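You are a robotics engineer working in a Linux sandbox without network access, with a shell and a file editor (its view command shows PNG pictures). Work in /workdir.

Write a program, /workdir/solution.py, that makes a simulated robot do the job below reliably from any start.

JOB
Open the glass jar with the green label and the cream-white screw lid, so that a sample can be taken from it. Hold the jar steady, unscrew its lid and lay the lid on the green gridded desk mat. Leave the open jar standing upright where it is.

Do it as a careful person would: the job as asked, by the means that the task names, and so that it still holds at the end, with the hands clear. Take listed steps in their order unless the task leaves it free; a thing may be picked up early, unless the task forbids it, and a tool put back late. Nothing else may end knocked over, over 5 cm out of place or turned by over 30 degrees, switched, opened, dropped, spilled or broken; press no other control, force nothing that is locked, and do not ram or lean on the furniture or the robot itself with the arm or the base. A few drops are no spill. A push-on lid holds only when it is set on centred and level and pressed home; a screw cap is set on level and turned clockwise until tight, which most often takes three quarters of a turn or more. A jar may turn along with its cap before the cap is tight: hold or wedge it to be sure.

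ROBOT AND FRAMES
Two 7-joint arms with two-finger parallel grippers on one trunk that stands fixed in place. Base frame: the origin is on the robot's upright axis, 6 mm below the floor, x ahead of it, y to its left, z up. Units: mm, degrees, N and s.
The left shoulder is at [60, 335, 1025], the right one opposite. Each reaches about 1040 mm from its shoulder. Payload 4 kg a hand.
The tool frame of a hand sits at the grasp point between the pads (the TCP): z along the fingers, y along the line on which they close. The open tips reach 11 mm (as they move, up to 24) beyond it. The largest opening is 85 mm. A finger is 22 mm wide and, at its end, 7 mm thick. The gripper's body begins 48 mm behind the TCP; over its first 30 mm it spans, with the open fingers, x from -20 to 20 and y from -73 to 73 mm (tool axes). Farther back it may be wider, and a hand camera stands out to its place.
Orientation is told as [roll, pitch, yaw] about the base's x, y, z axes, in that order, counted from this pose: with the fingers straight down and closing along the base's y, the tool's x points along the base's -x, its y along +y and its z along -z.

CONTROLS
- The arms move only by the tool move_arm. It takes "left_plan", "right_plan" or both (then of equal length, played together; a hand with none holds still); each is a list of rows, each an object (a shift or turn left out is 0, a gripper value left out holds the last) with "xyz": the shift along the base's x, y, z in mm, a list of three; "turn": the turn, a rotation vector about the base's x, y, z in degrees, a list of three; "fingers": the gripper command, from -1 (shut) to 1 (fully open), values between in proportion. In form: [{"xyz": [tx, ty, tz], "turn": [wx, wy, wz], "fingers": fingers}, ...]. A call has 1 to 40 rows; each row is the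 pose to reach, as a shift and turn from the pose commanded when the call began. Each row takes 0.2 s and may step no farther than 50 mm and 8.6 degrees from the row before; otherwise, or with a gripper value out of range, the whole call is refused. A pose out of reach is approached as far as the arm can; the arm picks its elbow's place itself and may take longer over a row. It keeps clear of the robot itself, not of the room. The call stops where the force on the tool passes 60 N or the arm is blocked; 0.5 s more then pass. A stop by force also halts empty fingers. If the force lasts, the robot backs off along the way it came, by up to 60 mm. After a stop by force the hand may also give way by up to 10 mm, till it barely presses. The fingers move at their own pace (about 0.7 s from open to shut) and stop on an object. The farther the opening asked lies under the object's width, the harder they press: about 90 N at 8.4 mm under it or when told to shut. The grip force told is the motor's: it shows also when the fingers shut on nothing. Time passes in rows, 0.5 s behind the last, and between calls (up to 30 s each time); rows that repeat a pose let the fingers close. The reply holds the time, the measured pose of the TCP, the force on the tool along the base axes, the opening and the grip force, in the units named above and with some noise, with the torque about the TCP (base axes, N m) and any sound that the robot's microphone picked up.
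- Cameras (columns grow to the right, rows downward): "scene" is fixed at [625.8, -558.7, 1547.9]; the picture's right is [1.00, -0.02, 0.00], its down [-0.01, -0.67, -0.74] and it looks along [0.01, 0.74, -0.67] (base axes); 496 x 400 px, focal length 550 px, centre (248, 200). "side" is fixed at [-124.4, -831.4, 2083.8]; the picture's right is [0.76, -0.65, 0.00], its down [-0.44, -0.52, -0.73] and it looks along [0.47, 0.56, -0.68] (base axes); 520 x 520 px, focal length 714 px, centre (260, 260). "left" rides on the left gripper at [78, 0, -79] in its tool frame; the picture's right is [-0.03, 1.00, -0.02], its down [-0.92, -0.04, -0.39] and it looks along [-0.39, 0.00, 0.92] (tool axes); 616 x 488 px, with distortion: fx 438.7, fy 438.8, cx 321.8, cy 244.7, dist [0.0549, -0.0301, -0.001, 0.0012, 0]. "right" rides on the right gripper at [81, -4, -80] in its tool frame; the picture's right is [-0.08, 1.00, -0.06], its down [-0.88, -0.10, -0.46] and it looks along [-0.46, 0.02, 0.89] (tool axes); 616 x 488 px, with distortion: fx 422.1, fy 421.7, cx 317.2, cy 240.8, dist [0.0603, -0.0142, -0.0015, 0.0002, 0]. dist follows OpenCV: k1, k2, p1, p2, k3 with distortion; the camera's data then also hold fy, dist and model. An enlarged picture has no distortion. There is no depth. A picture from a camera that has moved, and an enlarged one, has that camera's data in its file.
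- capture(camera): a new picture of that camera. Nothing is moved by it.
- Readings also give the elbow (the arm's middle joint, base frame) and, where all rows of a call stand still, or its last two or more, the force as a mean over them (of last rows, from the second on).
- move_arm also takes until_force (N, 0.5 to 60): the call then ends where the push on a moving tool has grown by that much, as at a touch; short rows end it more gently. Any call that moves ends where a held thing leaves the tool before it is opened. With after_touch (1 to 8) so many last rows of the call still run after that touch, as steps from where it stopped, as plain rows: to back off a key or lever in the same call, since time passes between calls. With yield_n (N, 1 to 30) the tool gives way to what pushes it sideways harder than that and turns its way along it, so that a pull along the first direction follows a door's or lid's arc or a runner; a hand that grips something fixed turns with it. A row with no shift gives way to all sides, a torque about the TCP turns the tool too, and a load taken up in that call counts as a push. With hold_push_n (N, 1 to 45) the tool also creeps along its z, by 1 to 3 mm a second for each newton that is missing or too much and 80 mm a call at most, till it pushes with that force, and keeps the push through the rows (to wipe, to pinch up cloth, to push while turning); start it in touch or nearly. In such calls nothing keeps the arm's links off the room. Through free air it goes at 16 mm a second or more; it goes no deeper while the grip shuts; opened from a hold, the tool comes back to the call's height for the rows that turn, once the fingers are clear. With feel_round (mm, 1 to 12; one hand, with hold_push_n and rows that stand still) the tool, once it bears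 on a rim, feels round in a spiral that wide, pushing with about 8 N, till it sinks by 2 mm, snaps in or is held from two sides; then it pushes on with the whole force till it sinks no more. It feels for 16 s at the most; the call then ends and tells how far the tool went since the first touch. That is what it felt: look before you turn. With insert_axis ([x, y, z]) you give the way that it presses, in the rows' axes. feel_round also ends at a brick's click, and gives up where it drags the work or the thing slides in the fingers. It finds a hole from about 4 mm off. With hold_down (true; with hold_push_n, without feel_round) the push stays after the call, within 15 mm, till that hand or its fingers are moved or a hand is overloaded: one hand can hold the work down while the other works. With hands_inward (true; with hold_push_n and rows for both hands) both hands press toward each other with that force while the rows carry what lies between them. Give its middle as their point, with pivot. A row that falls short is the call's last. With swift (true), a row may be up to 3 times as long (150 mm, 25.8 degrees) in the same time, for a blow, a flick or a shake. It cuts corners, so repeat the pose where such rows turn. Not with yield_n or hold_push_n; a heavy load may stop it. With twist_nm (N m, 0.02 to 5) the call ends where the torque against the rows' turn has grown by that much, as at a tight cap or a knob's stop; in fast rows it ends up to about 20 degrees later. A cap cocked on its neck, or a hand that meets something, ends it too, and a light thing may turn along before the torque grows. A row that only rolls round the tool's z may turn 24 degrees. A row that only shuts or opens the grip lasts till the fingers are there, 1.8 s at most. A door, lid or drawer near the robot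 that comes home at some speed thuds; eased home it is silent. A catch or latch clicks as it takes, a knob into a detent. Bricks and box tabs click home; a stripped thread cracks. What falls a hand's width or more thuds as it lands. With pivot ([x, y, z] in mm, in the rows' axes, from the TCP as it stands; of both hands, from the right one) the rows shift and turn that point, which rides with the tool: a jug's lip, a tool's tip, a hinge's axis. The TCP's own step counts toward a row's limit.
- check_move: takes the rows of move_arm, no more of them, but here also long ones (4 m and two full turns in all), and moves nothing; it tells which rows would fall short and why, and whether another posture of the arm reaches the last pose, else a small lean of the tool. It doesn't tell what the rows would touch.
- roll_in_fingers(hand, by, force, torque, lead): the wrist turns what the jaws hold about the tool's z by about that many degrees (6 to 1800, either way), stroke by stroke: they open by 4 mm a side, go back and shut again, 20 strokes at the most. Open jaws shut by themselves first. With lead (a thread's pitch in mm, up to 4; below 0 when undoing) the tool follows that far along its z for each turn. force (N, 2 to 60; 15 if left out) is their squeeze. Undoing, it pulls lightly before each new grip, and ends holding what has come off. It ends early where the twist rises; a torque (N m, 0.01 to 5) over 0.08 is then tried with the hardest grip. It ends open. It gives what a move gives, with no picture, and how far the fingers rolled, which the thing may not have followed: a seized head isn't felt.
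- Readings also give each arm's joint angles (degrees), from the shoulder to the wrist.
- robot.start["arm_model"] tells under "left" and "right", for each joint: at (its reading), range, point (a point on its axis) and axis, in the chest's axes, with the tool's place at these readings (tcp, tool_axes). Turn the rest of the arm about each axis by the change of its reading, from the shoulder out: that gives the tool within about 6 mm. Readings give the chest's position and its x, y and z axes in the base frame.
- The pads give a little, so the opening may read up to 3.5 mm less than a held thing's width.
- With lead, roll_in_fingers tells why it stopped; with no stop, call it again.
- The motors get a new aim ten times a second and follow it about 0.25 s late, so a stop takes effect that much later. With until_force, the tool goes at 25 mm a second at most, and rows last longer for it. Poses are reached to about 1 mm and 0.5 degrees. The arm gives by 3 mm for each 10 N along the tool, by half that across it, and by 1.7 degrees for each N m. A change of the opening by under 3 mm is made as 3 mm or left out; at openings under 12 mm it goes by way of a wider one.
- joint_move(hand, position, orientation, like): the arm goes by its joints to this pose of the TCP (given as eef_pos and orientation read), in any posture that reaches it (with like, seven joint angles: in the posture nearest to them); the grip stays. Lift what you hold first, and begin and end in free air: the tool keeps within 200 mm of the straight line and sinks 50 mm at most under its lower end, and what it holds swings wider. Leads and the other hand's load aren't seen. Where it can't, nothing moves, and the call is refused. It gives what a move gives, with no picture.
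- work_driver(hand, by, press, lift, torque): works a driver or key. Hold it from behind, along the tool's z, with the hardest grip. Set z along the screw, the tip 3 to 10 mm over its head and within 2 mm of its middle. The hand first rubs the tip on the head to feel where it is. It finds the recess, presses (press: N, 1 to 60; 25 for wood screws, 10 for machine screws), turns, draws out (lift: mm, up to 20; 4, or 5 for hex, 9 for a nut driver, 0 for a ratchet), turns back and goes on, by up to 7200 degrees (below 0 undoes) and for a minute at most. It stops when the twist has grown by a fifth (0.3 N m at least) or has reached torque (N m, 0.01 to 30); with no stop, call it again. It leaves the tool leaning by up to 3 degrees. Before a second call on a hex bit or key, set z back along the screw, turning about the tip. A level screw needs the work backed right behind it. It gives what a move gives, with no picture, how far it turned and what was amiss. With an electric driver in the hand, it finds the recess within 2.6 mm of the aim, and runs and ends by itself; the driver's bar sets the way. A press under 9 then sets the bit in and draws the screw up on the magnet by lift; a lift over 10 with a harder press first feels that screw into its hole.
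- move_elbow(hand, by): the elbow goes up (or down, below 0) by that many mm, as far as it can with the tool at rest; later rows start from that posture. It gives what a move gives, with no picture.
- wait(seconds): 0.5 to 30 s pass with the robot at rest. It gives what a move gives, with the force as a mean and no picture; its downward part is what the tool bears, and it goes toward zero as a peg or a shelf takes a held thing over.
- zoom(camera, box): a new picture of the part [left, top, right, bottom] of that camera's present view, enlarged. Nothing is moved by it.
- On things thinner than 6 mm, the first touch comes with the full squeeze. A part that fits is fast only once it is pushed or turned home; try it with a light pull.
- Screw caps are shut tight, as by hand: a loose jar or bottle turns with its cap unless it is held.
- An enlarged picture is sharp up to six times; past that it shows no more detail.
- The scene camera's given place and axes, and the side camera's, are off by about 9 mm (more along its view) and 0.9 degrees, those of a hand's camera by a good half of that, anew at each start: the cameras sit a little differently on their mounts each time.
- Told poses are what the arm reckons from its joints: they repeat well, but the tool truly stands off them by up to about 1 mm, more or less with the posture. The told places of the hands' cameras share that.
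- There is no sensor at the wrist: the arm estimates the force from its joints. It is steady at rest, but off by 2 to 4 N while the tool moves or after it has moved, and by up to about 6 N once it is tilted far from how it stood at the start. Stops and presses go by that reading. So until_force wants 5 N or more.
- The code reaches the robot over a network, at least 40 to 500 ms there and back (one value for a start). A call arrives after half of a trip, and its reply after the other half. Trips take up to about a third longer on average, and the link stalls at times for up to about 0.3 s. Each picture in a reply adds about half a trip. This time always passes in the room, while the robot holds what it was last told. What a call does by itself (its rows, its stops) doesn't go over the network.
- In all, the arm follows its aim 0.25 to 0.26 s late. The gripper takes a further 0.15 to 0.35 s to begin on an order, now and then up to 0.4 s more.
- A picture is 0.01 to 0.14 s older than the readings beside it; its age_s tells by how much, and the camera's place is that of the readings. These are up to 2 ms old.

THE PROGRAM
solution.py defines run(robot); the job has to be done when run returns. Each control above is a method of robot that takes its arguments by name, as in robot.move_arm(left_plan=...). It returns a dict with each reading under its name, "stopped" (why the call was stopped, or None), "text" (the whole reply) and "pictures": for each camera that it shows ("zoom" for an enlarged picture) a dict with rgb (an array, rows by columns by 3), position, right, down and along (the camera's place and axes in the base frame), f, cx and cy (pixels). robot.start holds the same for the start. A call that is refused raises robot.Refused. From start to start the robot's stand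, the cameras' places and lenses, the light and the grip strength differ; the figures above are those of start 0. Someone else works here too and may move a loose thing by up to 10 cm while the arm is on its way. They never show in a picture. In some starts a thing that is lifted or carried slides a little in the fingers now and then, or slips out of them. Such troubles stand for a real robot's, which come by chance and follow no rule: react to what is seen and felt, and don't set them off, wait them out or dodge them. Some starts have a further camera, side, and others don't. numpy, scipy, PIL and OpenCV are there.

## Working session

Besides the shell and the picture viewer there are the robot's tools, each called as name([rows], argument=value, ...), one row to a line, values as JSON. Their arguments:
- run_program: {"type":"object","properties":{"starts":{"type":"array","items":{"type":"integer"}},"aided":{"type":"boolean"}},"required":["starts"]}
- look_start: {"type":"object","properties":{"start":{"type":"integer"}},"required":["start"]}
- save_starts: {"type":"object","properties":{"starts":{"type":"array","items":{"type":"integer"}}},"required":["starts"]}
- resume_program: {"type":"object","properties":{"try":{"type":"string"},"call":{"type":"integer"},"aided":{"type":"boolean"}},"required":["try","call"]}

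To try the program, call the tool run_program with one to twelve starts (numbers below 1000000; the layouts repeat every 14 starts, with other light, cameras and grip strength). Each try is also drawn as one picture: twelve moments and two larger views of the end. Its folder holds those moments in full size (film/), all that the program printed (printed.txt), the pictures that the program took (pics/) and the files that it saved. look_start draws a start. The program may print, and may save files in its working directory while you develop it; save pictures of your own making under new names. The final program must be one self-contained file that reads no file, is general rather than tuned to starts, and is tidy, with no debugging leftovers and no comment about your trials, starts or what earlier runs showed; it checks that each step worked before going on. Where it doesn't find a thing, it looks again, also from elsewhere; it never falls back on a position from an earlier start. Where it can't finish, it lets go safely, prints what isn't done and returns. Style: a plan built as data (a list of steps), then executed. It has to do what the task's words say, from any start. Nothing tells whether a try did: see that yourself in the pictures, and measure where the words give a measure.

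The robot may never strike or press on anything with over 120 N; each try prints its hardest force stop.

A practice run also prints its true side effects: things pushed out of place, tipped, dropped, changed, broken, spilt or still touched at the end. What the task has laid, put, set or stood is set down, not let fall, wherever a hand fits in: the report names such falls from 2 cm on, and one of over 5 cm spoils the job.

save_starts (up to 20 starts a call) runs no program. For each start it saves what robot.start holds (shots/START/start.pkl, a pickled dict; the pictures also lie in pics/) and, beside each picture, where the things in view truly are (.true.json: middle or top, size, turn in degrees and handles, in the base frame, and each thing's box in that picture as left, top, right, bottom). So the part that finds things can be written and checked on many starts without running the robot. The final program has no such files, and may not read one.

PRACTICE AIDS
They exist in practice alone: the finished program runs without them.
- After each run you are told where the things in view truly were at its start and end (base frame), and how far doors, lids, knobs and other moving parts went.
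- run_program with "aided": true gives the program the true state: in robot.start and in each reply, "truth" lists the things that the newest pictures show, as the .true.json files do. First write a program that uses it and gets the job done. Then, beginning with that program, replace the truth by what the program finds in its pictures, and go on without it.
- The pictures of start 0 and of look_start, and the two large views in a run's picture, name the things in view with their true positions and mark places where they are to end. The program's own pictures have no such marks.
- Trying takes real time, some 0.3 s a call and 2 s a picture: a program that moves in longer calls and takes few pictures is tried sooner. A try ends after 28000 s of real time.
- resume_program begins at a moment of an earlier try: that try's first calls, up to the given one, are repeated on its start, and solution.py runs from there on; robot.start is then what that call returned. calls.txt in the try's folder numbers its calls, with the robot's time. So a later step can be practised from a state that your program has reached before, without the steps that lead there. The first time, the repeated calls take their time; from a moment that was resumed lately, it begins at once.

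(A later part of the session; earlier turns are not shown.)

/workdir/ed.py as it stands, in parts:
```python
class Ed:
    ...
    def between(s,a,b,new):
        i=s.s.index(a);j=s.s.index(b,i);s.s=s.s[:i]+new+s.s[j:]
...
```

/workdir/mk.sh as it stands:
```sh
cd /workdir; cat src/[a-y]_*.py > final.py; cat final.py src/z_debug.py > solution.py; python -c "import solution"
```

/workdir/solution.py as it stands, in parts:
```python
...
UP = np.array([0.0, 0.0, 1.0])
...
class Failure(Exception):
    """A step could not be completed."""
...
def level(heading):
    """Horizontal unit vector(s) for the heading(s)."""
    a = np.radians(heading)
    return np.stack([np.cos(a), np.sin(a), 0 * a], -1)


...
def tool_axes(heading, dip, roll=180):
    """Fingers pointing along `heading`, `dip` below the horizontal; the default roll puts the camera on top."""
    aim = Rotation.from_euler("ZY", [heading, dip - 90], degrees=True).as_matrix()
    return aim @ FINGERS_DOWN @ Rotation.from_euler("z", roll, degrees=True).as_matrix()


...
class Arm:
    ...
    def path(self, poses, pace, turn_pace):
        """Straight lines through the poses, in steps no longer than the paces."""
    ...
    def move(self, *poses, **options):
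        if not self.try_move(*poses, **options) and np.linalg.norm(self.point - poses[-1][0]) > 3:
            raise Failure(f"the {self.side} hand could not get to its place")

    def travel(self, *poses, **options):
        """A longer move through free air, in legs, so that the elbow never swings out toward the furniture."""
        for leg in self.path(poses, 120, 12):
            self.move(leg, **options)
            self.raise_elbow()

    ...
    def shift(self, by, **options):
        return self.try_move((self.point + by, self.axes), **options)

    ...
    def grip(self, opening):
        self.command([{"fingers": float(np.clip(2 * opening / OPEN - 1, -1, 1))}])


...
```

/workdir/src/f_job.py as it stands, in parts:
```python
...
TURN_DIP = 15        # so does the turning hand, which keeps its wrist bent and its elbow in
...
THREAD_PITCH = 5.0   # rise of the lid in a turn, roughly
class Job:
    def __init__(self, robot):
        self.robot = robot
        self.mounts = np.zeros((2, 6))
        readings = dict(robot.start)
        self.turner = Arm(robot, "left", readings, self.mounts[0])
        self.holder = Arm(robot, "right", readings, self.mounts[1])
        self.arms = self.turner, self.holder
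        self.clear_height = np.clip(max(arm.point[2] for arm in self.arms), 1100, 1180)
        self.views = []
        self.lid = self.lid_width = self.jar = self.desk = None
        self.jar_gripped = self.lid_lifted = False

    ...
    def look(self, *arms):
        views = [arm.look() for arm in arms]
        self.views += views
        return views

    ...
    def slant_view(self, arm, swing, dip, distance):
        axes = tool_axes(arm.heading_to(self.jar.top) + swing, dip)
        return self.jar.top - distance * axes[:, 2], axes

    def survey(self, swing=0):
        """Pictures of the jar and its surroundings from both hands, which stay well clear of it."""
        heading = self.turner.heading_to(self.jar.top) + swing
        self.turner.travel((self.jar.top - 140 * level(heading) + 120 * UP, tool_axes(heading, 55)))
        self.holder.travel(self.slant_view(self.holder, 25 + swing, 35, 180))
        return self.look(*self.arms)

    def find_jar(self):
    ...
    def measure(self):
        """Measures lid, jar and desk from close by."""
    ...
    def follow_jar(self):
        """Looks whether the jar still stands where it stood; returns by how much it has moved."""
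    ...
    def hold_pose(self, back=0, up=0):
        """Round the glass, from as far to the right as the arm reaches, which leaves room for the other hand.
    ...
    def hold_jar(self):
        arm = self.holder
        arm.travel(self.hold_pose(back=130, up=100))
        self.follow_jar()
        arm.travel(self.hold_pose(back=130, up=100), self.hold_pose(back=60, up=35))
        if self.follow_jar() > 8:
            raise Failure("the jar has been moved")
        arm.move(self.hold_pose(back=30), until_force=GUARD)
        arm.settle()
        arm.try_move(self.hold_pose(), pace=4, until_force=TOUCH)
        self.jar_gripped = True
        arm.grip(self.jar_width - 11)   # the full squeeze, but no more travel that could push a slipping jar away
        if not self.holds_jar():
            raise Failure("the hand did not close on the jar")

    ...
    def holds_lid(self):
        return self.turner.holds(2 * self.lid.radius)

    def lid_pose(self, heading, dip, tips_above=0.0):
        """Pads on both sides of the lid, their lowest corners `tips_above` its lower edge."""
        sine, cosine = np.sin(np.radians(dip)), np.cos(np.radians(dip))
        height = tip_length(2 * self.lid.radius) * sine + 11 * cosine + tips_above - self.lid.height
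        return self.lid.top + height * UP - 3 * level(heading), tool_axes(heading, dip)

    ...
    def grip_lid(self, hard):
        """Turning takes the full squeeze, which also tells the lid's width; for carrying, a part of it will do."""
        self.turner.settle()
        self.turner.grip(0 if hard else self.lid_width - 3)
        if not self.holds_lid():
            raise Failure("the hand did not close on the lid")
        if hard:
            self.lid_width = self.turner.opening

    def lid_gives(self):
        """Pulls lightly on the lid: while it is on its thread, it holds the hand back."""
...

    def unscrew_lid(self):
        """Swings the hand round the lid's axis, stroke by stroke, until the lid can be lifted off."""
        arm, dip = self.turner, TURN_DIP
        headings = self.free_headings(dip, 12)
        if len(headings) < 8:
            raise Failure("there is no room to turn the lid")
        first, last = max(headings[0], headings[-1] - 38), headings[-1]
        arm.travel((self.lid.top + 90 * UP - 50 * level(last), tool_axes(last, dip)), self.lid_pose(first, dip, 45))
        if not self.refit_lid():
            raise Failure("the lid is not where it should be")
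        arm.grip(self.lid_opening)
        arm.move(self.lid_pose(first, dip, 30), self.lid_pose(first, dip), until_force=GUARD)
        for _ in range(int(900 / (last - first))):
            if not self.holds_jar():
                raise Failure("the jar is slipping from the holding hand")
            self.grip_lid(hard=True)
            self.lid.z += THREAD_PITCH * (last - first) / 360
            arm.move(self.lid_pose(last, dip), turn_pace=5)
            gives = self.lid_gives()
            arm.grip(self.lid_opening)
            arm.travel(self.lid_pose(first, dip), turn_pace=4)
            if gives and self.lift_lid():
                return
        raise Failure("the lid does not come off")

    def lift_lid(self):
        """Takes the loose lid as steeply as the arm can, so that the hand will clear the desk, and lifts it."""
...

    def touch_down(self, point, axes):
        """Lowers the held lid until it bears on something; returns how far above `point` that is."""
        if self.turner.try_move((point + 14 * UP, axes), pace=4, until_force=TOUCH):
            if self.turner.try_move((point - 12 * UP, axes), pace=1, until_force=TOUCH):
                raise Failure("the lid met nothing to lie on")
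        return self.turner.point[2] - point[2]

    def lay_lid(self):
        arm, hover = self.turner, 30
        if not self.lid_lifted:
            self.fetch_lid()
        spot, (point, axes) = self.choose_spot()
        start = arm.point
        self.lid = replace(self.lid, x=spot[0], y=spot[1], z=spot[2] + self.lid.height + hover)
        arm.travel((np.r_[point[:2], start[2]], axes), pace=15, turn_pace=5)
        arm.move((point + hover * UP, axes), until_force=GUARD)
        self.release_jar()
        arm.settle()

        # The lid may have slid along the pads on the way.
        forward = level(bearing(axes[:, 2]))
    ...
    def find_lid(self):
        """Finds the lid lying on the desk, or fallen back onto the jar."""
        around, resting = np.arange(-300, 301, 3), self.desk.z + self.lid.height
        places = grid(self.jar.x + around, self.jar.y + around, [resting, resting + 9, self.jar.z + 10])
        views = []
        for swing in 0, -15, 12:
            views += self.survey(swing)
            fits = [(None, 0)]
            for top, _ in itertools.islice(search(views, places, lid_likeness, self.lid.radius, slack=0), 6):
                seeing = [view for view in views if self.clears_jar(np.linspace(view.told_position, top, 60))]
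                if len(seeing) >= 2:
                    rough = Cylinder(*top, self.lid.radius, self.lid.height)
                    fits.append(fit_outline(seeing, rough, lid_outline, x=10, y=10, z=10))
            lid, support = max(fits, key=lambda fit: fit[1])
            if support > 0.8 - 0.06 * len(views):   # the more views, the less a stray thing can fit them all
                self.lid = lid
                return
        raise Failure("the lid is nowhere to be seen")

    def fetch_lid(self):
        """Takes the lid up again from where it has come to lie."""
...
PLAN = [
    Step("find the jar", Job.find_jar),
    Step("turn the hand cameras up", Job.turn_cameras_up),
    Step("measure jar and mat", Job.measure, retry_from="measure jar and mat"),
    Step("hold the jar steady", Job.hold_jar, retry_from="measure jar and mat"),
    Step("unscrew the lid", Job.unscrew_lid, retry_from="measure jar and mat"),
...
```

```bash
cd /workdir && cat ed.py st.py lg.sh; cat src/zz_drop.py; ls; ls runs 2>/dev/null | tail -5
```

```text
class Ed:
    def __init__(s,p): s.p='src/'+p;s.s=open(s.p).read()
    def __enter__(s): return s
    def __call__(s,a,b):
        assert s.s.count(a)==1,(s.s.count(a),a)
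        s.s=s.s.replace(a,b)
    def between(s,a,b,new):
        i=s.s.index(a);j=s.s.index(b,i);s.s=s.s[:i]+new+s.s[j:]
    def __exit__(s,t,*a):
        if t is None: open(s.p,'w').write(s.s)
import sys,re,glob,numpy as np
def vec(s): return np.array([float(x) for x in s.replace(',',' ').split()])
for d in sorted(glob.glob('runs/'+sys.argv[1]+'*')):
    L=open(d+'/log.txt').read().splitlines();rows=[]
    for l in L:
        m=re.match(r'#(\d+) ([\d.]+) (\w) n(\d+) (.*) p \[(.*?)\] F \[(.*?)\] Tz (\S+) w (\S+) q \[(.*?)\] e \[(.*?)\] \|oF \[(.*?)\] ow (\S+)',l)
        if m: rows.append(dict(n=int(m[1]),a=m[3],c=m[5],p=vec(m[6]),F=vec(m[7]),Tz=float(m[8]),w=float(m[9].split('/')[0]),q=vec(m[10]),e=vec(m[11]),ow=float(m[13])))
    l=[r for r in rows if r['a']=='l'];held=[r for r in l if r['ow']<85.05];g=[r for r in held if r['c']=='grip 0']
    tn=[r for r in held if g and g[0]['n']<=r['n']<g[-1]['n']-6]
    T='\n'.join(L)
    head=re.search(r'HEAD \(15, 12\) (\S+) (\S+)',T);lift=re.findall(r'HEAD \((\d+), 28\)',T)
    print(d[5:],'L%d'%(int(d.split('start')[1])%14),'head',head and head.groups(),'str',T.count('lid_gives'),'ey',held and max(r['e'][1] for r in held),'q3',held and min(r['q'][2] for r in held),'q6',tn and max(r['q'][5] for r in tn),
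      'ow',held and (held[0]['ow'],held[-1]['ow']),'F %.0f'%max(np.linalg.norm(r['F']) for r in rows),'dip',lift[-1:] ,'share',re.findall(r'share \[(.*?)\]',T),'gap',[round(float(x),1) for x in re.findall(r'touch_down (\S+)',T)],re.findall(r'FAILURE (.*)',T),'LEFT' if 'left the tool' in T else '','BLOCK' if 'blocked' in T else '')
# lines of a run's log between call numbers a and b
awk -v a=$2 -v b=$3 '/^#/{n=substr($1,2)+0} n>=a && n<=b' runs/$1/log.txt | grep -v "^mounts" | tr -s ' ' | sed -E 's/ q \[[^|]*\|oF/ oF/; s/\(array.*//; s/_outline \[[^]]*\]//; s/stopped in row/row/; s/; the comm.*//' | cut -c1-200

# drop trials
_run2=run
def run(robot):
    _run2(robot)
    j=_JOB[0];rng=np.random.default_rng(int(j.jar.x*100));arm=j.turner;out=[];keep=[]
    for k in range(7):
        _log('TRIAL',k)
        try:
            j.pick_up_lid()
            arm.shift((j.jar.z+LIFT+3-j.lid.z)*UP);j.lid.z=j.jar.z+LIFT+3
            t=[.85,.3,.55,1,.1,.7,.45][(k+int(j.jar.x*100))%7];d=(j.jar.top-j.lid.top)*[1,1,0]*t
            arm.shift(d,pace=15)
            arm.try_move((arm.point+3*UP,Rotation.from_rotvec(arm.axes[:,1]*rng.uniform(-8,8),degrees=True).as_matrix()@arm.axes))
            arm.grip(j.lid_opening);j.lid_lifted=False
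        except Exception as e: out.append('prep '+repr(e));break
        msgs=[];n0=len(j.views);ok=False
        for a in range(3):
            try: j.lay_lid();ok=True;break
            except Exception as e:
                msgs.append(str(e) if isinstance(e,Failure) else traceback.format_exc()[-400:])
                with suppress(Exception): j.withdraw()
        keep.append(np.hstack([v.rgb[::2,::2,::-1] for v in j.views[n0:n0+2]]))
        out.append(f'{t} {"ok" if ok else "FAIL"} {msgs or ""}')
        if not ok: break
    print('; '.join(out));cv2.imwrite('drops.png',np.vstack(keep))
    open('log.txt','w').write('\n'.join(_LOG)+'\n')
    pickle.dump(dict(mounts=j.mounts,truth=_T,views=[dict(rgb=v.rgb,position=v.told_position,right=v.told_axes[:,0],down=v.told_axes[:,1],along=v.told_axes[:,2],f=v.focal[0],fy=v.focal[1],cx=v.centre[0]+.5,cy=v.centre[1]+.5,dist=v.distortion,tool=v.tool,arm=int(np.shares_memory(v.mount,j.mounts[1]))) for v in j.views[-20:]]),open('d.pkl','wb'))
base.py
cal.pkl
cal.py
dbg.py
ed.py
exp.py
exp1.py
final.py
kin.py
lg.sh
m1.png
m2.png
mk.py
mk.sh
ov.py
ov2.py
pics
q.sh
runs
shots
sm.sh
solution.py
src
st.py
start0
t1.py
t2.py
t3.py
tools.py
vis.py
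017_start106
017_start107
017_start109
017_start56
018_start107
```

```bash
cd /workdir && for d in runs/017_*; do echo $d; grep -E "TRIAL|FIT.*lid_outline \['x', 'y', 'z'\]|FAILURE" $d/log.txt | sed -E 's/.*FIT#([0-9]+) lid_outline \[[^]]*\] \[ *([-0-9.]+) +([-0-9.]+) +([-0-9.]+)\].* q ([0-9.]+).*/\1:\4:\5/' | awk -F: '/TRIAL|FAIL/{if(k)printf " %s",b; k=""; printf "\n%s",$0;next} {if($1!=k){if(k)printf " %s",b; k=$1;m=-1} if($3>m){m=$3;b=$0}} END{print " " b}' | cut -c1-220; done
```

```text
runs/017_start106
 62:883.5:0.92 125:886.1:0.83 135:799.2:0.87 146:770.2:1.00 146:770.2:1.00 146:901.9:0.36
TRIAL 0 166:772.8:1.00 178:800.4:0.84 187:772.8:1.00 187:772.8:1.00
TRIAL 1 204:897.6:0.92 229:896.3:0.92 243:896.2:0.93 253:800.5:0.88 264:772.9:1.00
TRIAL 2 281:770.1:0.99 281:770.1:0.99 292:801.4:0.83 301:770.2:0.97 301:770.2:0.97 301:885.6:0.33
TRIAL 3 317:772.7:0.88 330:801.7:0.83 339:772.6:1.00
TRIAL 4 356:772.6:0.99 368:800.6:0.82 377:772.8:1.00
TRIAL 5 394:775.6:0.93 394:775.6:0.93 405:798.5:0.82 414:770.7:0.98
TRIAL 6 431:772.8:0.95 431:772.8:0.95 431:902.4:0.28 442:801.4:0.82 451:772.9:1.00 451:772.9:1.00 451:772.9:1.00 451:897.6:0.35 451:897.6:0.35 451:886.5:0.46
runs/017_start107
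 63:898.4:0.95 147:901.3:0.86 157:812.9:0.78 169:784.1:0.94
TRIAL 0 192:901.4:0.98 192:901.4:0.98 192:796.7:0.57 217:901.3:0.96
  FAILURE the lid does not come off 474:901.4:0.96 474:901.4:0.96 474:797.1:0.57 474:797.1:0.57 474:788.6:0.12 501:900.9:0.98 515:901.2:0.96 527:813.5:0.78 539:783.5:0.93 539:783.5:0.93 539:901.3:0.35
TRIAL 1 539:901.3:0.35 558:893.3:0.62 564:791.4:1.00 574:810.6:0.69 585:786.3:0.96 585:786.3:0.96
TRIAL 2 603:786.8:0.88 603:786.8:0.88 603:797.3:0.56 617:814.3:0.69 627:786.3:0.94 627:786.3:0.94 627:895.1:0.50
TRIAL 3 645:786.9:0.89 645:786.9:0.89 645:797.2:0.57 662:814.7:0.74 672:784.1:0.93
TRIAL 4 691:796.6:0.55 697:791.3:0.98 711:814.8:0.82 722:783.5:0.93 722:783.5:0.93 722:797.8:0.58
TRIAL 5 741:899.2:0.60 747:793.1:0.89 747:793.1:0.89 761:809.5:0.67 772:785.6:0.95 772:785.6:0.95 772:785.6:0.95 772:797.5:0.57
TRIAL 6 790:790.9:0.39 790:790.9:0.39 790:789.7:0.29 790:789.7:0.29 796:794.8:0.90 812:807.3:0.67 823:785.9:0.95
runs/017_start109
 63:879.3:0.66 167:883.1:0.69 178:789.2:0.90 189:762.5:1.00 189:762.5:1.00 189:893.6:0.41
TRIAL 0 211:881.3:0.93 211:881.3:0.93 211:772.3:0.40 211:772.3:0.40 232:882.9:0.82 322:882.4:0.66 333:783.1:0.87 344:762.4:0.99
TRIAL 1 363:762.8:1.00
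  FAILURE the left hand could not get to its place 374:762.6:1.00
  FAILURE the hand did not close on the lid 388:762.6:1.00 388:762.6:1.00 388:893.3:0.42 402:794.5:0.77 402:794.5:0.77 416:893.7:0.44
TRIAL 2 435:893.7:0.91 458:893.6:0.90 470:893.9:0.78 480:790.2:0.81 491:765.8:1.00
TRIAL 3 508:762.4:1.00 521:792.3:0.71 529:762.5:0.99 529:762.5:0.99 529:875.3:0.52
TRIAL 4 544:765.4:1.00 553:792.1:0.71 561:765.3:0.98 561:765.3:0.98 561:883.1:0.48
TRIAL 5 577:894.5:0.98 577:894.5:0.98 577:897.1:0.38 600:894.2:0.90 613:893.9:0.89 624:790.7:0.74 634:766.4:0.94
TRIAL 6 650:881.7:0.40 656:769.1:0.47 664:776.5:0.41 664:776.5:0.41 664:889.1:0.33
  FAILURE the lid is nowhere to be seen 670:878.6:0.42 670:878.6:0.42 676:770.1:0.46 684:781.8:0.29 684:781.8:0.29 684:879.3:0.38
  FAILURE the lid is nowhere to be seen 690:878.1:0.44 690:878.1:0.44 696:768.8:0.47 704:776.4:0.41 704:776.4:0.41
  FAILURE the lid is nowhere to be seen 704:776.4:0.41
runs/017_start56
 62:900.1:0.80 136:903.1:0.78 147:808.8:0.76 157:781.5:1.00 157:781.5:1.00 157:917.3:0.30
TRIAL 0 178:789.2:0.90 178:789.2:0.90 188:810.6:0.65 198:785.1:1.00
TRIAL 1 198:785.1:1.00 214:901.2:0.47 225:810.9:0.78 233:781.9:1.00
TRIAL 2 250:785.6:1.00 250:785.6:1.00 250:916.9:0.32 260:810.5:0.75 268:781.7:1.00 268:781.7:1.00 268:908.1:0.26 268:908.1:0.26
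TRIAL 3 285:784.6:1.00 285:784.6:1.00 285:899.3:0.48 297:810.4:0.80 306:785.3:1.00
TRIAL 4 322:785.7:0.99 322:785.7:0.99 342:782.4:1.00
TRIAL 5 359:785.8:1.00 371:807.8:0.75 379:781.9:1.00
TRIAL 6 379:781.9:1.00 396:899.3:0.52 396:899.3:0.52 396:917.8:0.33 408:808.8:0.79 417:784.4:1.00
```

```bash
cd /workdir && cat > /tmp/e.py <<'EOF'
import sys; sys.path.insert(0,'/workdir')
from ed import Ed
with Ed('f_job.py') as rep:
    rep("self.jar_gripped = self.lid_lifted = False","self.jar_gripped = self.lid_loose = self.lid_lifted = False")
    rep('''        self.turner.travel((self.jar.top - 140 * level(heading) + 120 * UP, tool_axes(heading, 55)))
        self.holder.travel(self.slant_view(self.holder, 25 + swing, 35, 180))
        return self.look(*self.arms)
''','''        poses = [(self.jar.top - 140 * level(heading) + 120 * UP, tool_axes(heading, 55)),
                 self.slant_view(self.holder, 25 + swing, 35, 180)]
        for arm, pose in zip(self.arms, poses):
            with suppress(Failure):   # a hand that falls short of its place still gives a good picture
                arm.travel(pose)
        return self.look(*self.arms)
''')
    rep('''        arm.travel(self.hold_pose(back=130, up=100))
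        self.follow_jar()
        arm.travel(self.hold_pose(back=130, up=100), self.hold_pose(back=60, up=35))
        if self.follow_jar() > 8:
            raise Failure("the jar has been moved")
''','''        for back, up in (130, 100), (60, 35):
            arm.travel(self.hold_pose(back, up))
            if self.follow_jar() > 8:
                raise Failure("the jar has been moved")
''')
    rep("self.lid_width - 3)","self.lid_width - 3.5)")
    rep.between("            self.grip_lid(hard=True)\n","        raise Failure(\"the lid does not come off\")",'''            if self.lid_loose and self.lift_lid():
                return
            self.stroke(first, last)
''')
    rep('''    def unscrew_lid(self):
        """Swings the hand round the lid's axis, stroke by stroke, until the lid can be lifted off."""
''','''    def stroke(self, first, last):
        """Swings the lid round its axis from one heading to the other, and the open hand back."""
        arm = self.turner
        limit = {"twist_nm": 1.5} if self.lid_loose else {}   # a loose lid that jams would take the jar along
        self.grip_lid(hard=True)
        self.lid.z += THREAD_PITCH * (last - first) / 360
        arm.move(self.lid_pose(last, TURN_DIP), turn_pace=5, **limit)
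        self.lid_loose = self.lid_gives()
        arm.grip(self.lid_opening)
        arm.travel(self.lid_pose(first, TURN_DIP), turn_pace=4)

    def unscrew_lid(self):
        """Turns the lid counter-clockwise, stroke by stroke, until it can be lifted off."""
''')
    rep("if support > 0.8 - 0.06 * len(views):   # the more views, the less a stray thing can fit them all","if support > 0.72:")
    rep('''            self.fetch_lid()
        spot,''','''            self.fetch_lid()
        self.check_grip()
        spot,''')
    rep('''            if not self.holds_lid():
                raise Failure("the lid has slipped from the hand")
            gap''','''            self.check_grip()
            gap''')
    rep('''    def touch_down(self''','''    def check_grip(self):
        if not self.holds_lid():
            raise Failure("the lid has slipped from the hand")

    def touch_down(self''')
EOF
python /tmp/e.py && sh mk.sh && cat > src/zz_fake.py <<'EOF'

# fake move trials
_cnt=[0]
def _measure(j):
    Job.measure(j);_cnt[0]+=1
    if _cnt[0]==1:
        a=(int(j.jar.x*100)%360);d=level(a)*70;print('fake',d)
        j.lid=replace(j.lid,x=j.lid.x+d[0],y=j.lid.y+d[1]);j.jar=replace(j.jar,x=j.jar.x+d[0],y=j.jar.y+d[1])
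PLAN[2].action=_measure
_c2=[0]
def _lay(j):
    _c2[0]+=1
    if _c2[0]==1:
        j.turner.shift(-10*UP,pace=3);j.turner.grip(j.lid_opening)
    Job.lay_lid(j)
PLAN[5].action=_lay
EOF
cat src/zz_fake.py >> solution.py
```

```text
(no output)
```

run_program(starts=[107,109,56,101,104,110], aided=true)

```text
start 107: the program ran to its end; ended at 299 s after 235 calls; force stops 0; side effects: none; picture: runs/019_start107/film.png
truly, at the start (base frame, mm): mayonnaise jar middle [808.0, 19.0, 836.0], turned -84.0 degrees; lid middle [808.0, 19.0, 891.0], turned -84.0 degrees; colour pencil middle [780.0, -344.0, 770.0], turned 178.0 degrees; computer mouse middle [841.0, -115.0, 794.0], turned -14.0 degrees; desk thermometer middle [722.0, 230.0, 783.0], turned -84.0 degrees; desk lamp head middle [846.0, -368.0, 1288.0], turned to -0.0 degrees (shut -70.0, open 15.0)
truly, at the end (base frame, mm): mayonnaise jar middle [808.0, 19.0, 836.0], turned -84.0 degrees; computer mouse middle [841.0, -115.0, 794.0], turned -14.0 degrees; lid middle [777.0, 125.0, 775.0], turned 179.0 degrees; drawing tablet middle [841.0, -70.0, 772.0], turned -83.0 degrees; gridded desk mat middle [840.0, -124.0, 766.0], turned -84.0 degrees; desk thermometer middle [722.0, 230.0, 783.0], turned -84.0 degrees; keyboard space key middle [945.0, 108.0, 900.0], slid to -0.0 (shut 0.0, open 2.0); folded glasses middle [772.0, 251.0, 786.0], turned -79.0 degrees; keyboard n key middle [970.0, 98.0, 900.0], slid to -0.0 (shut 0.0, open 2.0); keyboard b key middle [968.0, 116.0, 900.0], slid to -0.0 (shut 0.0, open 2.0); keyboard v key middle [965.0, 135.0, 900.0], slid to -0.0 (shut 0.0, open 2.0); keyboard c key middle [963.0, 153.0, 900.0], slid to -0.0 (shut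 0.0, open 2.0); keyboard scan key middle [1018.0, -80.0, 900.0], slid to -0.0 (shut 0.0, open 2.0); keyboard middle [991.0, 25.0, 891.0], turned -84.0 degrees; keyboard x key middle [961.0, 171.0, 900.0], slid to -0.0 (shut 0.0, open 2.0); keyboard m key middle [995.0, 32.0, 900.0], slid to -0.0 (shut 0.0, open 2.0)
truly, parts that move: desk lamp head turns from -70 (shut) to 15 (open) degrees: -0 at the start, -0 to -0 on the way, -0 at the end; keyboard space key slides from 0 (shut) to 2 (open) mm: -0 at the start, -0 to -0 on the way, -0 at the end; keyboard n key slides from 0 (shut) to 2 (open) mm: -0 at the start, -0 to -0 on the way, -0 at the end; keyboard b key slides from 0 (shut) to 2 (open) mm: -0 at the start, -0 to -0 on the way, -0 at the end; keyboard v key slides from 0 (shut) to 2 (open) mm: -0 at the start, -0 to -0 on the way, -0 at the end; keyboard c key slides from 0 (shut) to 2 (open) mm: -0 at the start, -0 to -0 on the way, -0 at the end; keyboard x key slides from 0 (shut) to 2 (open) mm: -0 at the start, -0 to -0 on the way, -0 at the end; keyboard k key slides from 0 (shut) to 2 (open) mm: -0 at the start, -0 to -0 on the way, -0 at the end
fake [19.3 67.3  0. ]
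Could not hold the jar steady: the jar has been moved.
Could not lay the lid on the mat: the lid has slipped from the hand.
Done: the jar stands open and its lid lies on the mat.

start 109: the program ran to its end; ended at 349 s after 299 calls; force stops 0; side effects: none; picture: runs/019_start109/film.png
truly, at the start (base frame, mm): mayonnaise jar middle [874.0, 38.0, 816.0], turned -44.0 degrees; key case middle [645.0, 402.0, 1164.0], turned -44.0 degrees; pocket notebook middle [587.0, 289.0, 766.0], turned -48.0 degrees; pocket notebook middle [585.0, 292.0, 758.0], turned -56.0 degrees; pocket notebook middle [583.0, 295.0, 750.0], turned -64.0 degrees; coiled headphone lead middle [720.0, 479.0, 1118.0], turned -44.0 degrees; crumpled tissue middle [706.0, 329.0, 767.0], its own corners [[641.0, 359.0, 781.0], [659.0, 361.0, 750.0], [754.0, 285.0, 757.0], [756.0, 286.0, 787.0]], 28% lying open; folded glasses middle [706.0, 187.0, 764.0], turned -39.0 degrees; coiled phone lead middle [710.0, 300.0, 756.0], turned -44.0 degrees; desk thermometer middle [690.0, 130.0, 765.0], turned -53.0 degrees; felt pen middle [744.0, 477.0, 847.0], turned -51.0 degrees; pin box lid middle [794.0, 258.0, 805.0], turned -44.0 degrees; felt pen middle [762.0, 459.0, 833.0], turned -50.0 degrees; felt pen middle [731.0, 498.0, 826.0], turned -51.0 degrees; felt pen middle [769.0, 467.0, 836.0], turned -42.0 degrees; felt pen middle [749.0, 515.0, 835.0], turned -50.0 degrees
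truly, at the end (base frame, mm): mayonnaise jar middle [874.0, 38.0, 816.0], turned -43.0 degrees; lid middle [876.0, 41.0, 878.0], turned -92.0 degrees; desk thermometer middle [690.0, 130.0, 765.0], turned -53.0 degrees; keyboard space key middle [921.0, 188.0, 875.0], slid to -0.0 (shut 0.0, open 2.0); folded glasses middle [706.0, 187.0, 764.0], turned -39.0 degrees; keyboard c key middle [907.0, 233.0, 875.0], slid to -0.0 (shut 0.0, open 2.0); keyboard x key middle [894.0, 245.0, 875.0], slid to -0.0 (shut 0.0, open 2.0); keyboard v key middle [920.0, 220.0, 875.0], slid to -0.0 (shut 0.0, open 2.0); keyboard w key middle [881.0, 257.0, 875.0], slid to -0.0 (shut 0.0, open 2.0); keyboard b key middle [933.0, 208.0, 875.0], slid to -0.0 (shut 0.0, open 2.0); computer mouse middle [977.0, -36.0, 772.0], turned 26.0 degrees; keyboard n key middle [945.0, 196.0, 875.0], slid to -0.0 (shut 0.0, open 2.0); pin box lid middle [794.0, 258.0, 805.0], turned -44.0 degrees; drawing tablet middle [952.0, -5.0, 752.0], turned -43.0 degrees; keyboard d key middle [915.0, 249.0, 875.0], slid to -0.0 (shut 0.0, open 2.0); keyboard f key middle [928.0, 237.0, 875.0], slid to -0.0 (shut 0.0, open 2.0)
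truly, parts that move: keyboard w key slides from 0 (shut) to 2 (open) mm: -0 at the start, -0 to -0 on the way, -0 at the end; keyboard x key slides from 0 (shut) to 2 (open) mm: -0 at the start, -0 to -0 on the way, -0 at the end; keyboard q key slides from 0 (shut) to 2 (open) mm: -0 at the start, -0 to -0 on the way, -0 at the end; keyboard space key slides from 0 (shut) to 2 (open) mm: -0 at the start, -0 to -0 on the way, -0 at the end; keyboard c key slides from 0 (shut) to 2 (open) mm: -0 at the start, -0 to -0 on the way, -0 at the end; keyboard v key slides from 0 (shut) to 2 (open) mm: -0 at the start, -0 to -0 on the way, -0 at the end; keyboard b key slides from 0 (shut) to 2 (open) mm: -0 at the start, -0 to -0 on the way, -0 at the end; keyboard n key slides from 0 (shut) to 2 (open) mm: -0 at the start, -0 to -0 on the way, -0 at the end
fake [-41.1  56.6   0. ]
Could not hold the jar steady: the jar has been moved.
Could not lay the lid on the mat: the lid has slipped from the hand.
Could not lay the lid on the mat: the lid is nowhere to be seen.
Could not lay the lid on the mat: the lid is nowhere to be seen.
Could not lay the lid on the mat: the lid is nowhere to be seen.
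Could not lay the lid on the mat: the lid is nowhere to be seen.
Could not lay the lid on the mat: the lid is nowhere to be seen.
Not done: lay the lid on the mat; see that the jar stands in its place.

start 56: the program ran to its end; ended at 297 s after 220 calls; force stops 0; side effects: none; picture: runs/019_start56/film.png
truly, at the start (base frame, mm): mayonnaise jar middle [859.0, -45.0, 836.0], turned -49.0 degrees; pocket notebook middle [575.0, 232.0, 788.0], turned -41.0 degrees; pocket notebook middle [573.0, 235.0, 778.0], turned -49.0 degrees; pocket notebook middle [570.0, 238.0, 769.0], turned -57.0 degrees; key case middle [654.0, 345.0, 1194.0], turned -49.0 degrees; desk thermometer middle [672.0, 64.0, 786.0], turned -39.0 degrees; folded glasses middle [699.0, 121.0, 783.0], turned -44.0 degrees; crumpled tissue middle [698.0, 271.0, 792.0], its own corners [[651.0, 327.0, 797.0], [671.0, 303.0, 772.0], [735.0, 216.0, 785.0], [708.0, 210.0, 816.0]], 27% lying open; coiled phone lead middle [713.0, 236.0, 774.0], turned -49.0 degrees; lid middle [859.0, -45.0, 892.0], turned -49.0 degrees; pin box lid middle [803.0, 194.0, 826.0], turned -34.0 degrees; coiled headphone lead middle [737.0, 418.0, 1146.0], turned -49.0 degrees; pin box middle [803.0, 194.0, 798.0], turned -34.0 degrees
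truly, at the end (base frame, mm): mayonnaise jar middle [861.0, -45.0, 836.0], turned -48.0 degrees; keyboard space key middle [919.0, 104.0, 897.0], slid to -0.0 (shut 0.0, open 2.0); desk thermometer middle [672.0, 64.0, 786.0], turned -39.0 degrees; lid middle [788.0, 41.0, 775.0], turned -129.0 degrees; keyboard x key middle [896.0, 164.0, 897.0], slid to -0.0 (shut 0.0, open 2.0); keyboard c key middle [908.0, 151.0, 897.0], slid to -0.0 (shut 0.0, open 2.0); keyboard w key middle [884.0, 178.0, 897.0], slid to -0.0 (shut 0.0, open 2.0); keyboard v key middle [920.0, 137.0, 897.0], slid to -0.0 (shut 0.0, open 2.0); keyboard b key middle [933.0, 123.0, 897.0], slid to -0.0 (shut 0.0, open 2.0); folded glasses middle [699.0, 121.0, 783.0], turned -44.0 degrees; keyboard n key middle [945.0, 110.0, 897.0], slid to -0.0 (shut 0.0, open 2.0); keyboard d key middle [918.0, 167.0, 897.0], slid to -0.0 (shut 0.0, open 2.0); keyboard s key middle [906.0, 181.0, 897.0], slid to -0.0 (shut 0.0, open 2.0); keyboard f key middle [930.0, 154.0, 897.0], slid to -0.0 (shut 0.0, open 2.0); keyboard q key middle [894.0, 195.0, 897.0], slid to -0.0 (shut 0.0, open 2.0); pin box lid middle [803.0, 194.0, 826.0], turned -34.0 degrees
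truly, parts that move: keyboard w key slides from 0 (shut) to 2 (open) mm: -0 at the start, -0 to -0 on the way, -0 at the end; keyboard x key slides from 0 (shut) to 2 (open) mm: -0 at the start, -0 to -0 on the way, -0 at the end; keyboard space key slides from 0 (shut) to 2 (open) mm: -0 at the start, -0 to -0 on the way, -0 at the end; keyboard c key slides from 0 (shut) to 2 (open) mm: -0 at the start, -0 to -0 on the way, -0 at the end; keyboard v key slides from 0 (shut) to 2 (open) mm: -0 at the start, -0 to -0 on the way, -0 at the end; keyboard b key slides from 0 (shut) to 2 (open) mm: -0 at the start, -0 to -0 on the way, -0 at the end; keyboard n key slides from 0 (shut) to 2 (open) mm: -0 at the start, -0 to -0 on the way, -0 at the end; keyboard f key slides from 0 (shut) to 2 (open) mm: -0 at the start, -0 to -0 on the way, -0 at the end
fake [-64.4 -27.4   0. ]
Could not hold the jar steady: the jar has been moved.
Could not lay the lid on the mat: the lid has slipped from the hand.
Done: the jar stands open and its lid lies on the mat.

start 101: the program ran to its end; ended at 352 s after 227 calls; force stops 0; side effects: none; picture: runs/019_start101/film.png
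truly, at the start (base frame, mm): mayonnaise jar middle [903.0, -14.0, 819.0], turned -49.0 degrees; key case middle [700.0, 375.0, 1176.0], turned -49.0 degrees; pocket notebook middle [623.0, 272.0, 771.0], turned -36.0 degrees; pocket notebook middle [620.0, 275.0, 762.0], turned -44.0 degrees; pocket notebook middle [618.0, 278.0, 753.0], turned -52.0 degrees; coiled headphone lead middle [783.0, 447.0, 1129.0], turned -49.0 degrees; desk thermometer middle [699.0, 118.0, 770.0], turned -36.0 degrees
truly, at the end (base frame, mm): mayonnaise jar middle [903.0, -14.0, 819.0], turned -48.0 degrees; keyboard space key middle [963.0, 134.0, 881.0], slid to -0.0 (shut 0.0, open 2.0); lid middle [845.0, 74.0, 760.0], turned -117.0 degrees; desk thermometer middle [699.0, 118.0, 770.0], turned -36.0 degrees; keyboard x key middle [941.0, 195.0, 881.0], slid to -0.0 (shut 0.0, open 2.0); keyboard c key middle [953.0, 181.0, 881.0], slid to -0.0 (shut 0.0, open 2.0); keyboard w key middle [929.0, 208.0, 881.0], slid to -0.0 (shut 0.0, open 2.0); keyboard v key middle [965.0, 167.0, 881.0], slid to -0.0 (shut 0.0, open 2.0); folded glasses middle [744.0, 151.0, 768.0], turned -44.0 degrees; keyboard b key middle [977.0, 154.0, 881.0], slid to -0.0 (shut 0.0, open 2.0); pin box lid middle [840.0, 216.0, 814.0], turned -49.0 degrees; keyboard n key middle [989.0, 140.0, 881.0], slid to -0.0 (shut 0.0, open 2.0); keyboard d key middle [962.0, 197.0, 881.0], slid to -0.0 (shut 0.0, open 2.0); keyboard s key middle [950.0, 211.0, 881.0], slid to -0.0 (shut 0.0, open 2.0); keyboard f key middle [974.0, 184.0, 881.0], slid to -0.0 (shut 0.0, open 2.0); keyboard q key middle [938.0, 224.0, 881.0], slid to -0.0 (shut 0.0, open 2.0)
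truly, parts that move: keyboard space key slides from 0 (shut) to 2 (open) mm: -0 at the start, -0 to -0 on the way, -0 at the end; keyboard c key slides from 0 (shut) to 2 (open) mm: -0 at the start, -0 to -0 on the way, -0 at the end; keyboard v key slides from 0 (shut) to 2 (open) mm: -0 at the start, -0 to -0 on the way, -0 at the end; keyboard x key slides from 0 (shut) to 2 (open) mm: -0 at the start, -0 to -0 on the way, -0 at the end; keyboard b key slides from 0 (shut) to 2 (open) mm: -0 at the start, -0 to -0 on the way, -0 at the end; keyboard w key slides from 0 (shut) to 2 (open) mm: -0 at the start, -0 to -0 on the way, -0 at the end; keyboard n key slides from 0 (shut) to 2 (open) mm: -0 at the start, -0 to -0 on the way, -0 at the end; keyboard f key slides from 0 (shut) to 2 (open) mm: -0 at the start, -0 to -0 on the way, -0 at the end
fake [ 63.9 -28.5   0. ]
Could not hold the jar steady: the jar has been moved.
Could not lay the lid on the mat: the lid has slipped from the hand.
Done: the jar stands open and its lid lies on the mat.

start 104: the program ran to its end; ended at 355 s after 236 calls; force stops 0; side effects: none; picture: runs/019_start104/film.png
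truly, at the start (base frame, mm): mayonnaise jar middle [896.0, 12.0, 799.0], turned -48.0 degrees; pocket notebook middle [620.0, 278.0, 751.0], turned -40.0 degrees; pocket notebook middle [618.0, 281.0, 742.0], turned -48.0 degrees; pocket notebook middle [615.0, 283.0, 733.0], turned -56.0 degrees; key case middle [696.0, 388.0, 1143.0], turned -48.0 degrees; desk thermometer middle [713.0, 128.0, 748.0], turned -48.0 degrees; folded glasses middle [740.0, 172.0, 749.0], turned -43.0 degrees; crumpled tissue middle [742.0, 311.0, 752.0], its own corners [[688.0, 357.0, 762.0], [713.0, 339.0, 730.0], [778.0, 257.0, 749.0], [774.0, 260.0, 779.0]], 27% lying open; coiled phone lead middle [753.0, 283.0, 739.0], turned -48.0 degrees; pin box lid middle [847.0, 249.0, 787.0], turned -49.0 degrees; coiled headphone lead middle [775.0, 459.0, 1098.0], turned -48.0 degrees; pin box middle [847.0, 249.0, 760.0], turned -49.0 degrees; keyboard w key middle [919.0, 228.0, 857.0], slid to -0.0 (shut 0.0, open 2.0); felt pen middle [820.0, 429.0, 820.0], turned -75.0 degrees; felt pen middle [811.0, 454.0, 832.0], turned -75.0 degrees; lid middle [896.0, 12.0, 853.0], turned -19.0 degrees
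truly, at the end (base frame, mm): mayonnaise jar middle [896.0, 12.0, 799.0], turned -48.0 degrees; keyboard space key middle [953.0, 157.0, 857.0], slid to -0.0 (shut 0.0, open 2.0); desk thermometer middle [713.0, 128.0, 748.0], turned -48.0 degrees; lid middle [844.0, 97.0, 739.0], turned -100.0 degrees; folded glasses middle [740.0, 172.0, 749.0], turned -43.0 degrees; keyboard x key middle [931.0, 215.0, 857.0], slid to -0.0 (shut 0.0, open 2.0); keyboard c key middle [942.0, 202.0, 857.0], slid to -0.0 (shut 0.0, open 2.0); keyboard w key middle [919.0, 228.0, 857.0], slid to -0.0 (shut 0.0, open 2.0); keyboard v key middle [954.0, 189.0, 857.0], slid to -0.0 (shut 0.0, open 2.0); keyboard b key middle [966.0, 176.0, 857.0], slid to -0.0 (shut 0.0, open 2.0); keyboard n key middle [978.0, 163.0, 857.0], slid to -0.0 (shut 0.0, open 2.0); keyboard d key middle [952.0, 218.0, 857.0], slid to -0.0 (shut 0.0, open 2.0); keyboard s key middle [940.0, 231.0, 857.0], slid to -0.0 (shut 0.0, open 2.0); keyboard f key middle [963.0, 205.0, 857.0], slid to -0.0 (shut 0.0, open 2.0); keyboard q key middle [928.0, 244.0, 857.0], slid to -0.0 (shut 0.0, open 2.0); keyboard g key middle [975.0, 192.0, 857.0], slid to -0.0 (shut 0.0, open 2.0)
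truly, parts that move: keyboard w key slides from 0 (shut) to 2 (open) mm: -0 at the start, -0 to -0 on the way, -0 at the end; keyboard space key slides from 0 (shut) to 2 (open) mm: -0 at the start, -0 to -0 on the way, -0 at the end; keyboard c key slides from 0 (shut) to 2 (open) mm: -0 at the start, -0 to -0 on the way, -0 at the end; keyboard v key slides from 0 (shut) to 2 (open) mm: -0 at the start, -0 to -0 on the way, -0 at the end; keyboard x key slides from 0 (shut) to 2 (open) mm: -0 at the start, -0 to -0 on the way, -0 at the end; keyboard b key slides from 0 (shut) to 2 (open) mm: -0 at the start, -0 to -0 on the way, -0 at the end; keyboard n key slides from 0 (shut) to 2 (open) mm: -0 at the start, -0 to -0 on the way, -0 at the end; keyboard f key slides from 0 (shut) to 2 (open) mm: -0 at the start, -0 to -0 on the way, -0 at the end
fake [ 63.4 -29.6   0. ]
Could not hold the jar steady: the jar has been moved.
Could not lay the lid on the mat: the lid has slipped from the hand.
Done: the jar stands open and its lid lies on the mat.

start 110: the program ran to its end; ended at 311 s after 211 calls; force stops 0; side effects: none; picture: runs/019_start110/film.png
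truly, at the start (base frame, mm): mayonnaise jar middle [794.0, 10.0, 905.0], turned -85.0 degrees; desk thermometer middle [707.0, 237.0, 847.0], turned -85.0 degrees; lid middle [794.0, 10.0, 968.0], turned -32.0 degrees; folded glasses middle [769.0, 261.0, 845.0], turned -80.0 degrees
truly, at the end (base frame, mm): mayonnaise jar middle [796.0, 9.0, 905.0], turned -87.0 degrees; computer mouse middle [827.0, -133.0, 858.0], turned -15.0 degrees; drawing tablet middle [828.0, -82.0, 833.0], turned -84.0 degrees; gridded desk mat middle [825.0, -144.0, 827.0], turned -85.0 degrees; lid middle [792.0, 137.0, 837.0], turned 167.0 degrees; keyboard space key middle [942.0, 101.0, 970.0], slid to -0.0 (shut 0.0, open 3.0); desk thermometer middle [707.0, 237.0, 847.0], turned -85.0 degrees; keyboard n key middle [969.0, 90.0, 970.0], slid to -0.0 (shut 0.0, open 3.0); keyboard b key middle [967.0, 110.0, 970.0], slid to -0.0 (shut 0.0, open 3.0); keyboard v key middle [965.0, 130.0, 970.0], slid to -0.0 (shut 0.0, open 3.0); folded glasses middle [769.0, 261.0, 845.0], turned -80.0 degrees; keyboard c key middle [963.0, 149.0, 970.0], slid to -0.0 (shut 0.0, open 3.0); keyboard scan key middle [1016.0, -101.0, 970.0], slid to -0.0 (shut 0.0, open 3.0); keyboard middle [990.0, 12.0, 961.0], turned -85.0 degrees; keyboard x key middle [961.0, 169.0, 970.0], slid to -0.0 (shut 0.0, open 3.0); keyboard m key middle [995.0, 19.0, 970.0], slid to -0.0 (shut 0.0, open 3.0)
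truly, parts that move: keyboard space key slides from 0 (shut) to 3 (open) mm: -0 at the start, -0 to -0 on the way, -0 at the end; keyboard n key slides from 0 (shut) to 3 (open) mm: -0 at the start, -0 to -0 on the way, -0 at the end; keyboard b key slides from 0 (shut) to 3 (open) mm: -0 at the start, -0 to -0 on the way, -0 at the end; keyboard v key slides from 0 (shut) to 3 (open) mm: -0 at the start, -0 to -0 on the way, -0 at the end; keyboard c key slides from 0 (shut) to 3 (open) mm: -0 at the start, -0 to -0 on the way, -0 at the end; keyboard x key slides from 0 (shut) to 3 (open) mm: -0 at the start, -0 to -0 on the way, -0 at the end; keyboard k key slides from 0 (shut) to 3 (open) mm: -0 at the start, -0 to -0 on the way, -0 at the end; keyboard l key slides from 0 (shut) to 3 (open) mm: -0 at the start, -0 to -0 on the way, -0 at the end
fake [-68.7 -13.4   0. ]
Could not hold the jar steady: the jar has been moved.
Could not lay the lid on the mat: the lid has slipped from the hand.
Done: the jar stands open and its lid lies on the mat.
```

```bash
cd /workdir && grep -E "FIT|FAIL|SEARCH" runs/019_start109/log.txt | sed -E 's/\(array.*//; s/_outline \[[^]]*\]//' | tr -s ' ' | awk '/FIT#/{n=$1; sub(/.*#/,"",n); n+=0} n>150 && n<235' | cut -c1-170 | head -60; ls runs/019_start109/pics | tail -8
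```

```text
 FIT#189 lid [875.3 40.7 882.7] [71.4 15.9] moved [ 0.4 0.1 -0.8] q 0.69 err [ 1.3 1.7 -0.3] [71.0, 71.0, 16.0] -96.0 0
 FAILURE the lid has slipped from the hand
 SEARCH [869.3 37.7 887.9] 1.57
 FIT#205 lid [876.7 41.1 884.4] [71.4 15.9] moved [ 7.4 3.4 -3.4] q 0.53 err [ 0.7 0.1 -13.6] [71.0, 71.0, 16.0] -92.0 15
 SEARCH [785.3 205.7 887.9] 0.81
 FIT#205 lid [791.4 222.2 873. ] [71.4 15.9] moved [ 6.1 16.5 -14.8] q 0.37 err [-84.6 181.2 -25. ] [71.0, 71.0, 16.0] -92.0 15
 SEARCH [986.3 -52.3 770.2] 0.69
 FIT#205 lid [992.6 -54.2 771.6] [71.4 15.9] moved [ 6.3 -2. 1.4] q 0.45 err [ 116.6 -95.2 -126.4] [71.0, 71.0, 16.0] -92.0 15
 SEARCH [947.3 169.7 887.9] 0.67
 FIT#205 lid [954.1 157.9 891.2] [71.4 15.9] moved [ 6.8 -11.8 3.3] q 0.40 err [ 78.1 116.9 -6.8] [71.0, 71.0, 16.0] -92.0 15
 SEARCH [881.3 31.7 761.2] 0.55
 SEARCH [782.3 157.7 887.9] 0.52
 FIT#205 lid [782.8 151.3 887.7] [71.4 15.9] moved [ 0.5 -6.5 -0.2] q 0.32 err [-93.2 110.3 -10.3] [71.0, 71.0, 16.0] -92.0 15
 SEARCH [869.3 40.7 887.9] 2.76
 FIT#211 lid [877.2 41. 883.8] [71.4 15.9] moved [ 7.9 0.2 -4.1] q 0.57 err [ 1.2 -0. -14.2] [71.0, 71.0, 16.0] -92.0 15
 SEARCH [989.3 -49.3 770.2] 1.19
 FIT#211 lid [992.5 -53.9 772.9] [71.4 15.9] moved [ 3.2 -4.7 2.7] q 0.43 err [ 116.5 -94.9 -125.1] [71.0, 71.0, 16.0] -92.0 15
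 SEARCH [875.3 28.7 770.2] 1.12
 SEARCH [770.3 160.7 887.9] 0.96
 FIT#211 lid [783.4 166.6 877.2] [71.4 15.9] moved [ 13.1 5.8 -10.6] q 0.28 err [-92.6 125.6 -20.8] [71.0, 71.0, 16.0] -92.0 15
 SEARCH [947.3 169.7 887.9] 0.91
 FIT#211 lid [950.9 164.4 890.6] [71.4 15.9] moved [ 3.6 -5.3 2.8] q 0.34 err [ 74.9 123.4 -7.4] [71.0, 71.0, 16.0] -92.0 15
 SEARCH [785.3 205.7 887.9] 0.81
 FIT#211 lid [791.9 222.4 873.5] [71.4 15.9] moved [ 6.6 16.7 -14.4] q 0.29 err [-84.1 181.4 -24.5] [71.0, 71.0, 16.0] -92.0 15
 SEARCH [869.3 37.7 887.9] 4.10
 FIT#219 lid [877. 40.7 884.2] [71.4 15.9] moved [ 7.7 2.9 -3.7] q 0.58 err [ 1. -0.3 -13.8] [71.0, 71.0, 16.0] -92.0 15
 SEARCH [986.3 -52.3 770.2] 2.51
 FIT#219 lid [995.7 -53.1 776.9] [71.4 15.9] moved [ 9.4 -0.9 6.8] q 0.43 err [ 119.7 -94.1 -121.1] [71.0, 71.0, 16.0] -92.0 15
 SEARCH [875.3 28.7 770.2] 1.58
 SEARCH [920.3 184.7 887.9] 1.40
 FIT#219 lid [923.9 184.5 893.3] [71.4 15.9] moved [ 3.6 -0.3 5.5] q 0.37 err [ 47.9 143.5 -4.7] [71.0, 71.0, 16.0] -92.0 15
 SEARCH [965.3 -10.3 770.2] 1.21
 FIT#219 lid [965.4 -17.2 774.4] [71.4 15.9] moved [ 0.1 -7. 4.2] q 0.34 err [ 89.4 -58.2 -123.6] [71.0, 71.0, 16.0] -92.0 15
 SEARCH [866.3 217.7 887.9] 1.10
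 FIT#219 lid [875.9 229.7 893.5] [71.4 15.9] moved [ 9.6 11.9 5.7] q 0.36 err [ -0.1 188.7 -4.5] [71.0, 71.0, 16.0] -92.0 15
 FAILURE the lid is nowhere to be seen
 SEARCH [869.3 37.7 887.9] 1.54
 FIT#225 lid [876.4 41.3 886.4] [71.4 15.9] moved [ 7.1 3.5 -1.5] q 0.62 err [ 0.4 0.3 -11.6] [71.0, 71.0, 16.0] -92.0 15
 SEARCH [782.3 208.7 887.9] 0.81
 FIT#225 lid [791.4 221.8 872.9] [71.4 15.9] moved [ 9.1 13.1 -15. ] q 0.35 err [-84.6 180.8 -25.1] [71.0, 71.0, 16.0] -92.0 15
 SEARCH [986.3 -52.3 770.2] 0.69
 FIT#225 lid [993.1 -54.4 770.9] [71.4 15.9] moved [ 6.8 -2.2 0.7] q 0.45 err [ 117.1 -95.4 -127.1] [71.0, 71.0, 16.0] -92.0 15
 SEARCH [929.3 184.7 887.9] 0.63
 FIT#225 lid [930.5 180.2 892. ] [71.4 15.9] moved [ 1.2 -4.6 4.1] q 0.37 err [ 54.5 139.2 -6. ] [71.0, 71.0, 16.0] -92.0 15
 SEARCH [881.3 31.7 761.2] 0.59
 SEARCH [779.3 151.7 887.9] 0.53
 FIT#225 lid [789. 151.3 883. ] [71.4 15.9] moved [ 9.7 -0.4 -4.9] q 0.34 err [-87. 110.3 -15. ] [71.0, 71.0, 16.0] -92.0 15
 SEARCH [869.3 40.7 887.9] 2.54
 FIT#231 lid [877.1 41. 884. ] [71.4 15.9] moved [ 7.8 0.3 -3.9] q 0.58 err [ 1.1 -0. -14. ] [71.0, 71.0, 16.0] -92.0 15
 SEARCH [989.3 -52.3 770.2] 1.18
 FIT#231 lid [993.3 -54.1 772.2] [71.4 15.9] moved [ 4. -1.8 2. ] q 0.44 err [ 117.3 -95.1 -125.8] [71.0, 71.0, 16.0] -92.0 15
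 SEARCH [875.3 28.7 770.2] 1.15
 SEARCH [770.3 160.7 887.9] 1.01
 FIT#231 lid [775.6 165.1 883. ] [71.4 15.9] moved [ 5.3 4.3 -4.8] q 0.34 err [-100.4 124.1 -15. ] [71.0, 71.0, 16.0] -92.0 15
 SEARCH [968.3 -10.3 770.2] 0.85
 FIT#231 lid [972.3 -15. 765.2] [71.4 15.9] moved [ 4. -4.8 -5. ] q 0.34 err [ 96.3 -56. -132.8] [71.0, 71.0, 16.0] -92.0 15
 SEARCH [944.3 166.7 887.9] 0.84
 FIT#231 lid [950.9 164.2 890.5] [71.4 15.9] moved [ 6.7 -2.6 2.6] q 0.33 err [ 74.9 123.2 -7.5] [71.0, 71.0, 16.0] -92.0 15
 SEARCH [869.3 37.7 887.9] 4.10
325_left.json
325_left.png
326_right.json
326_right.png
333_left.json
333_left.png
334_right.json
334_right.png
```

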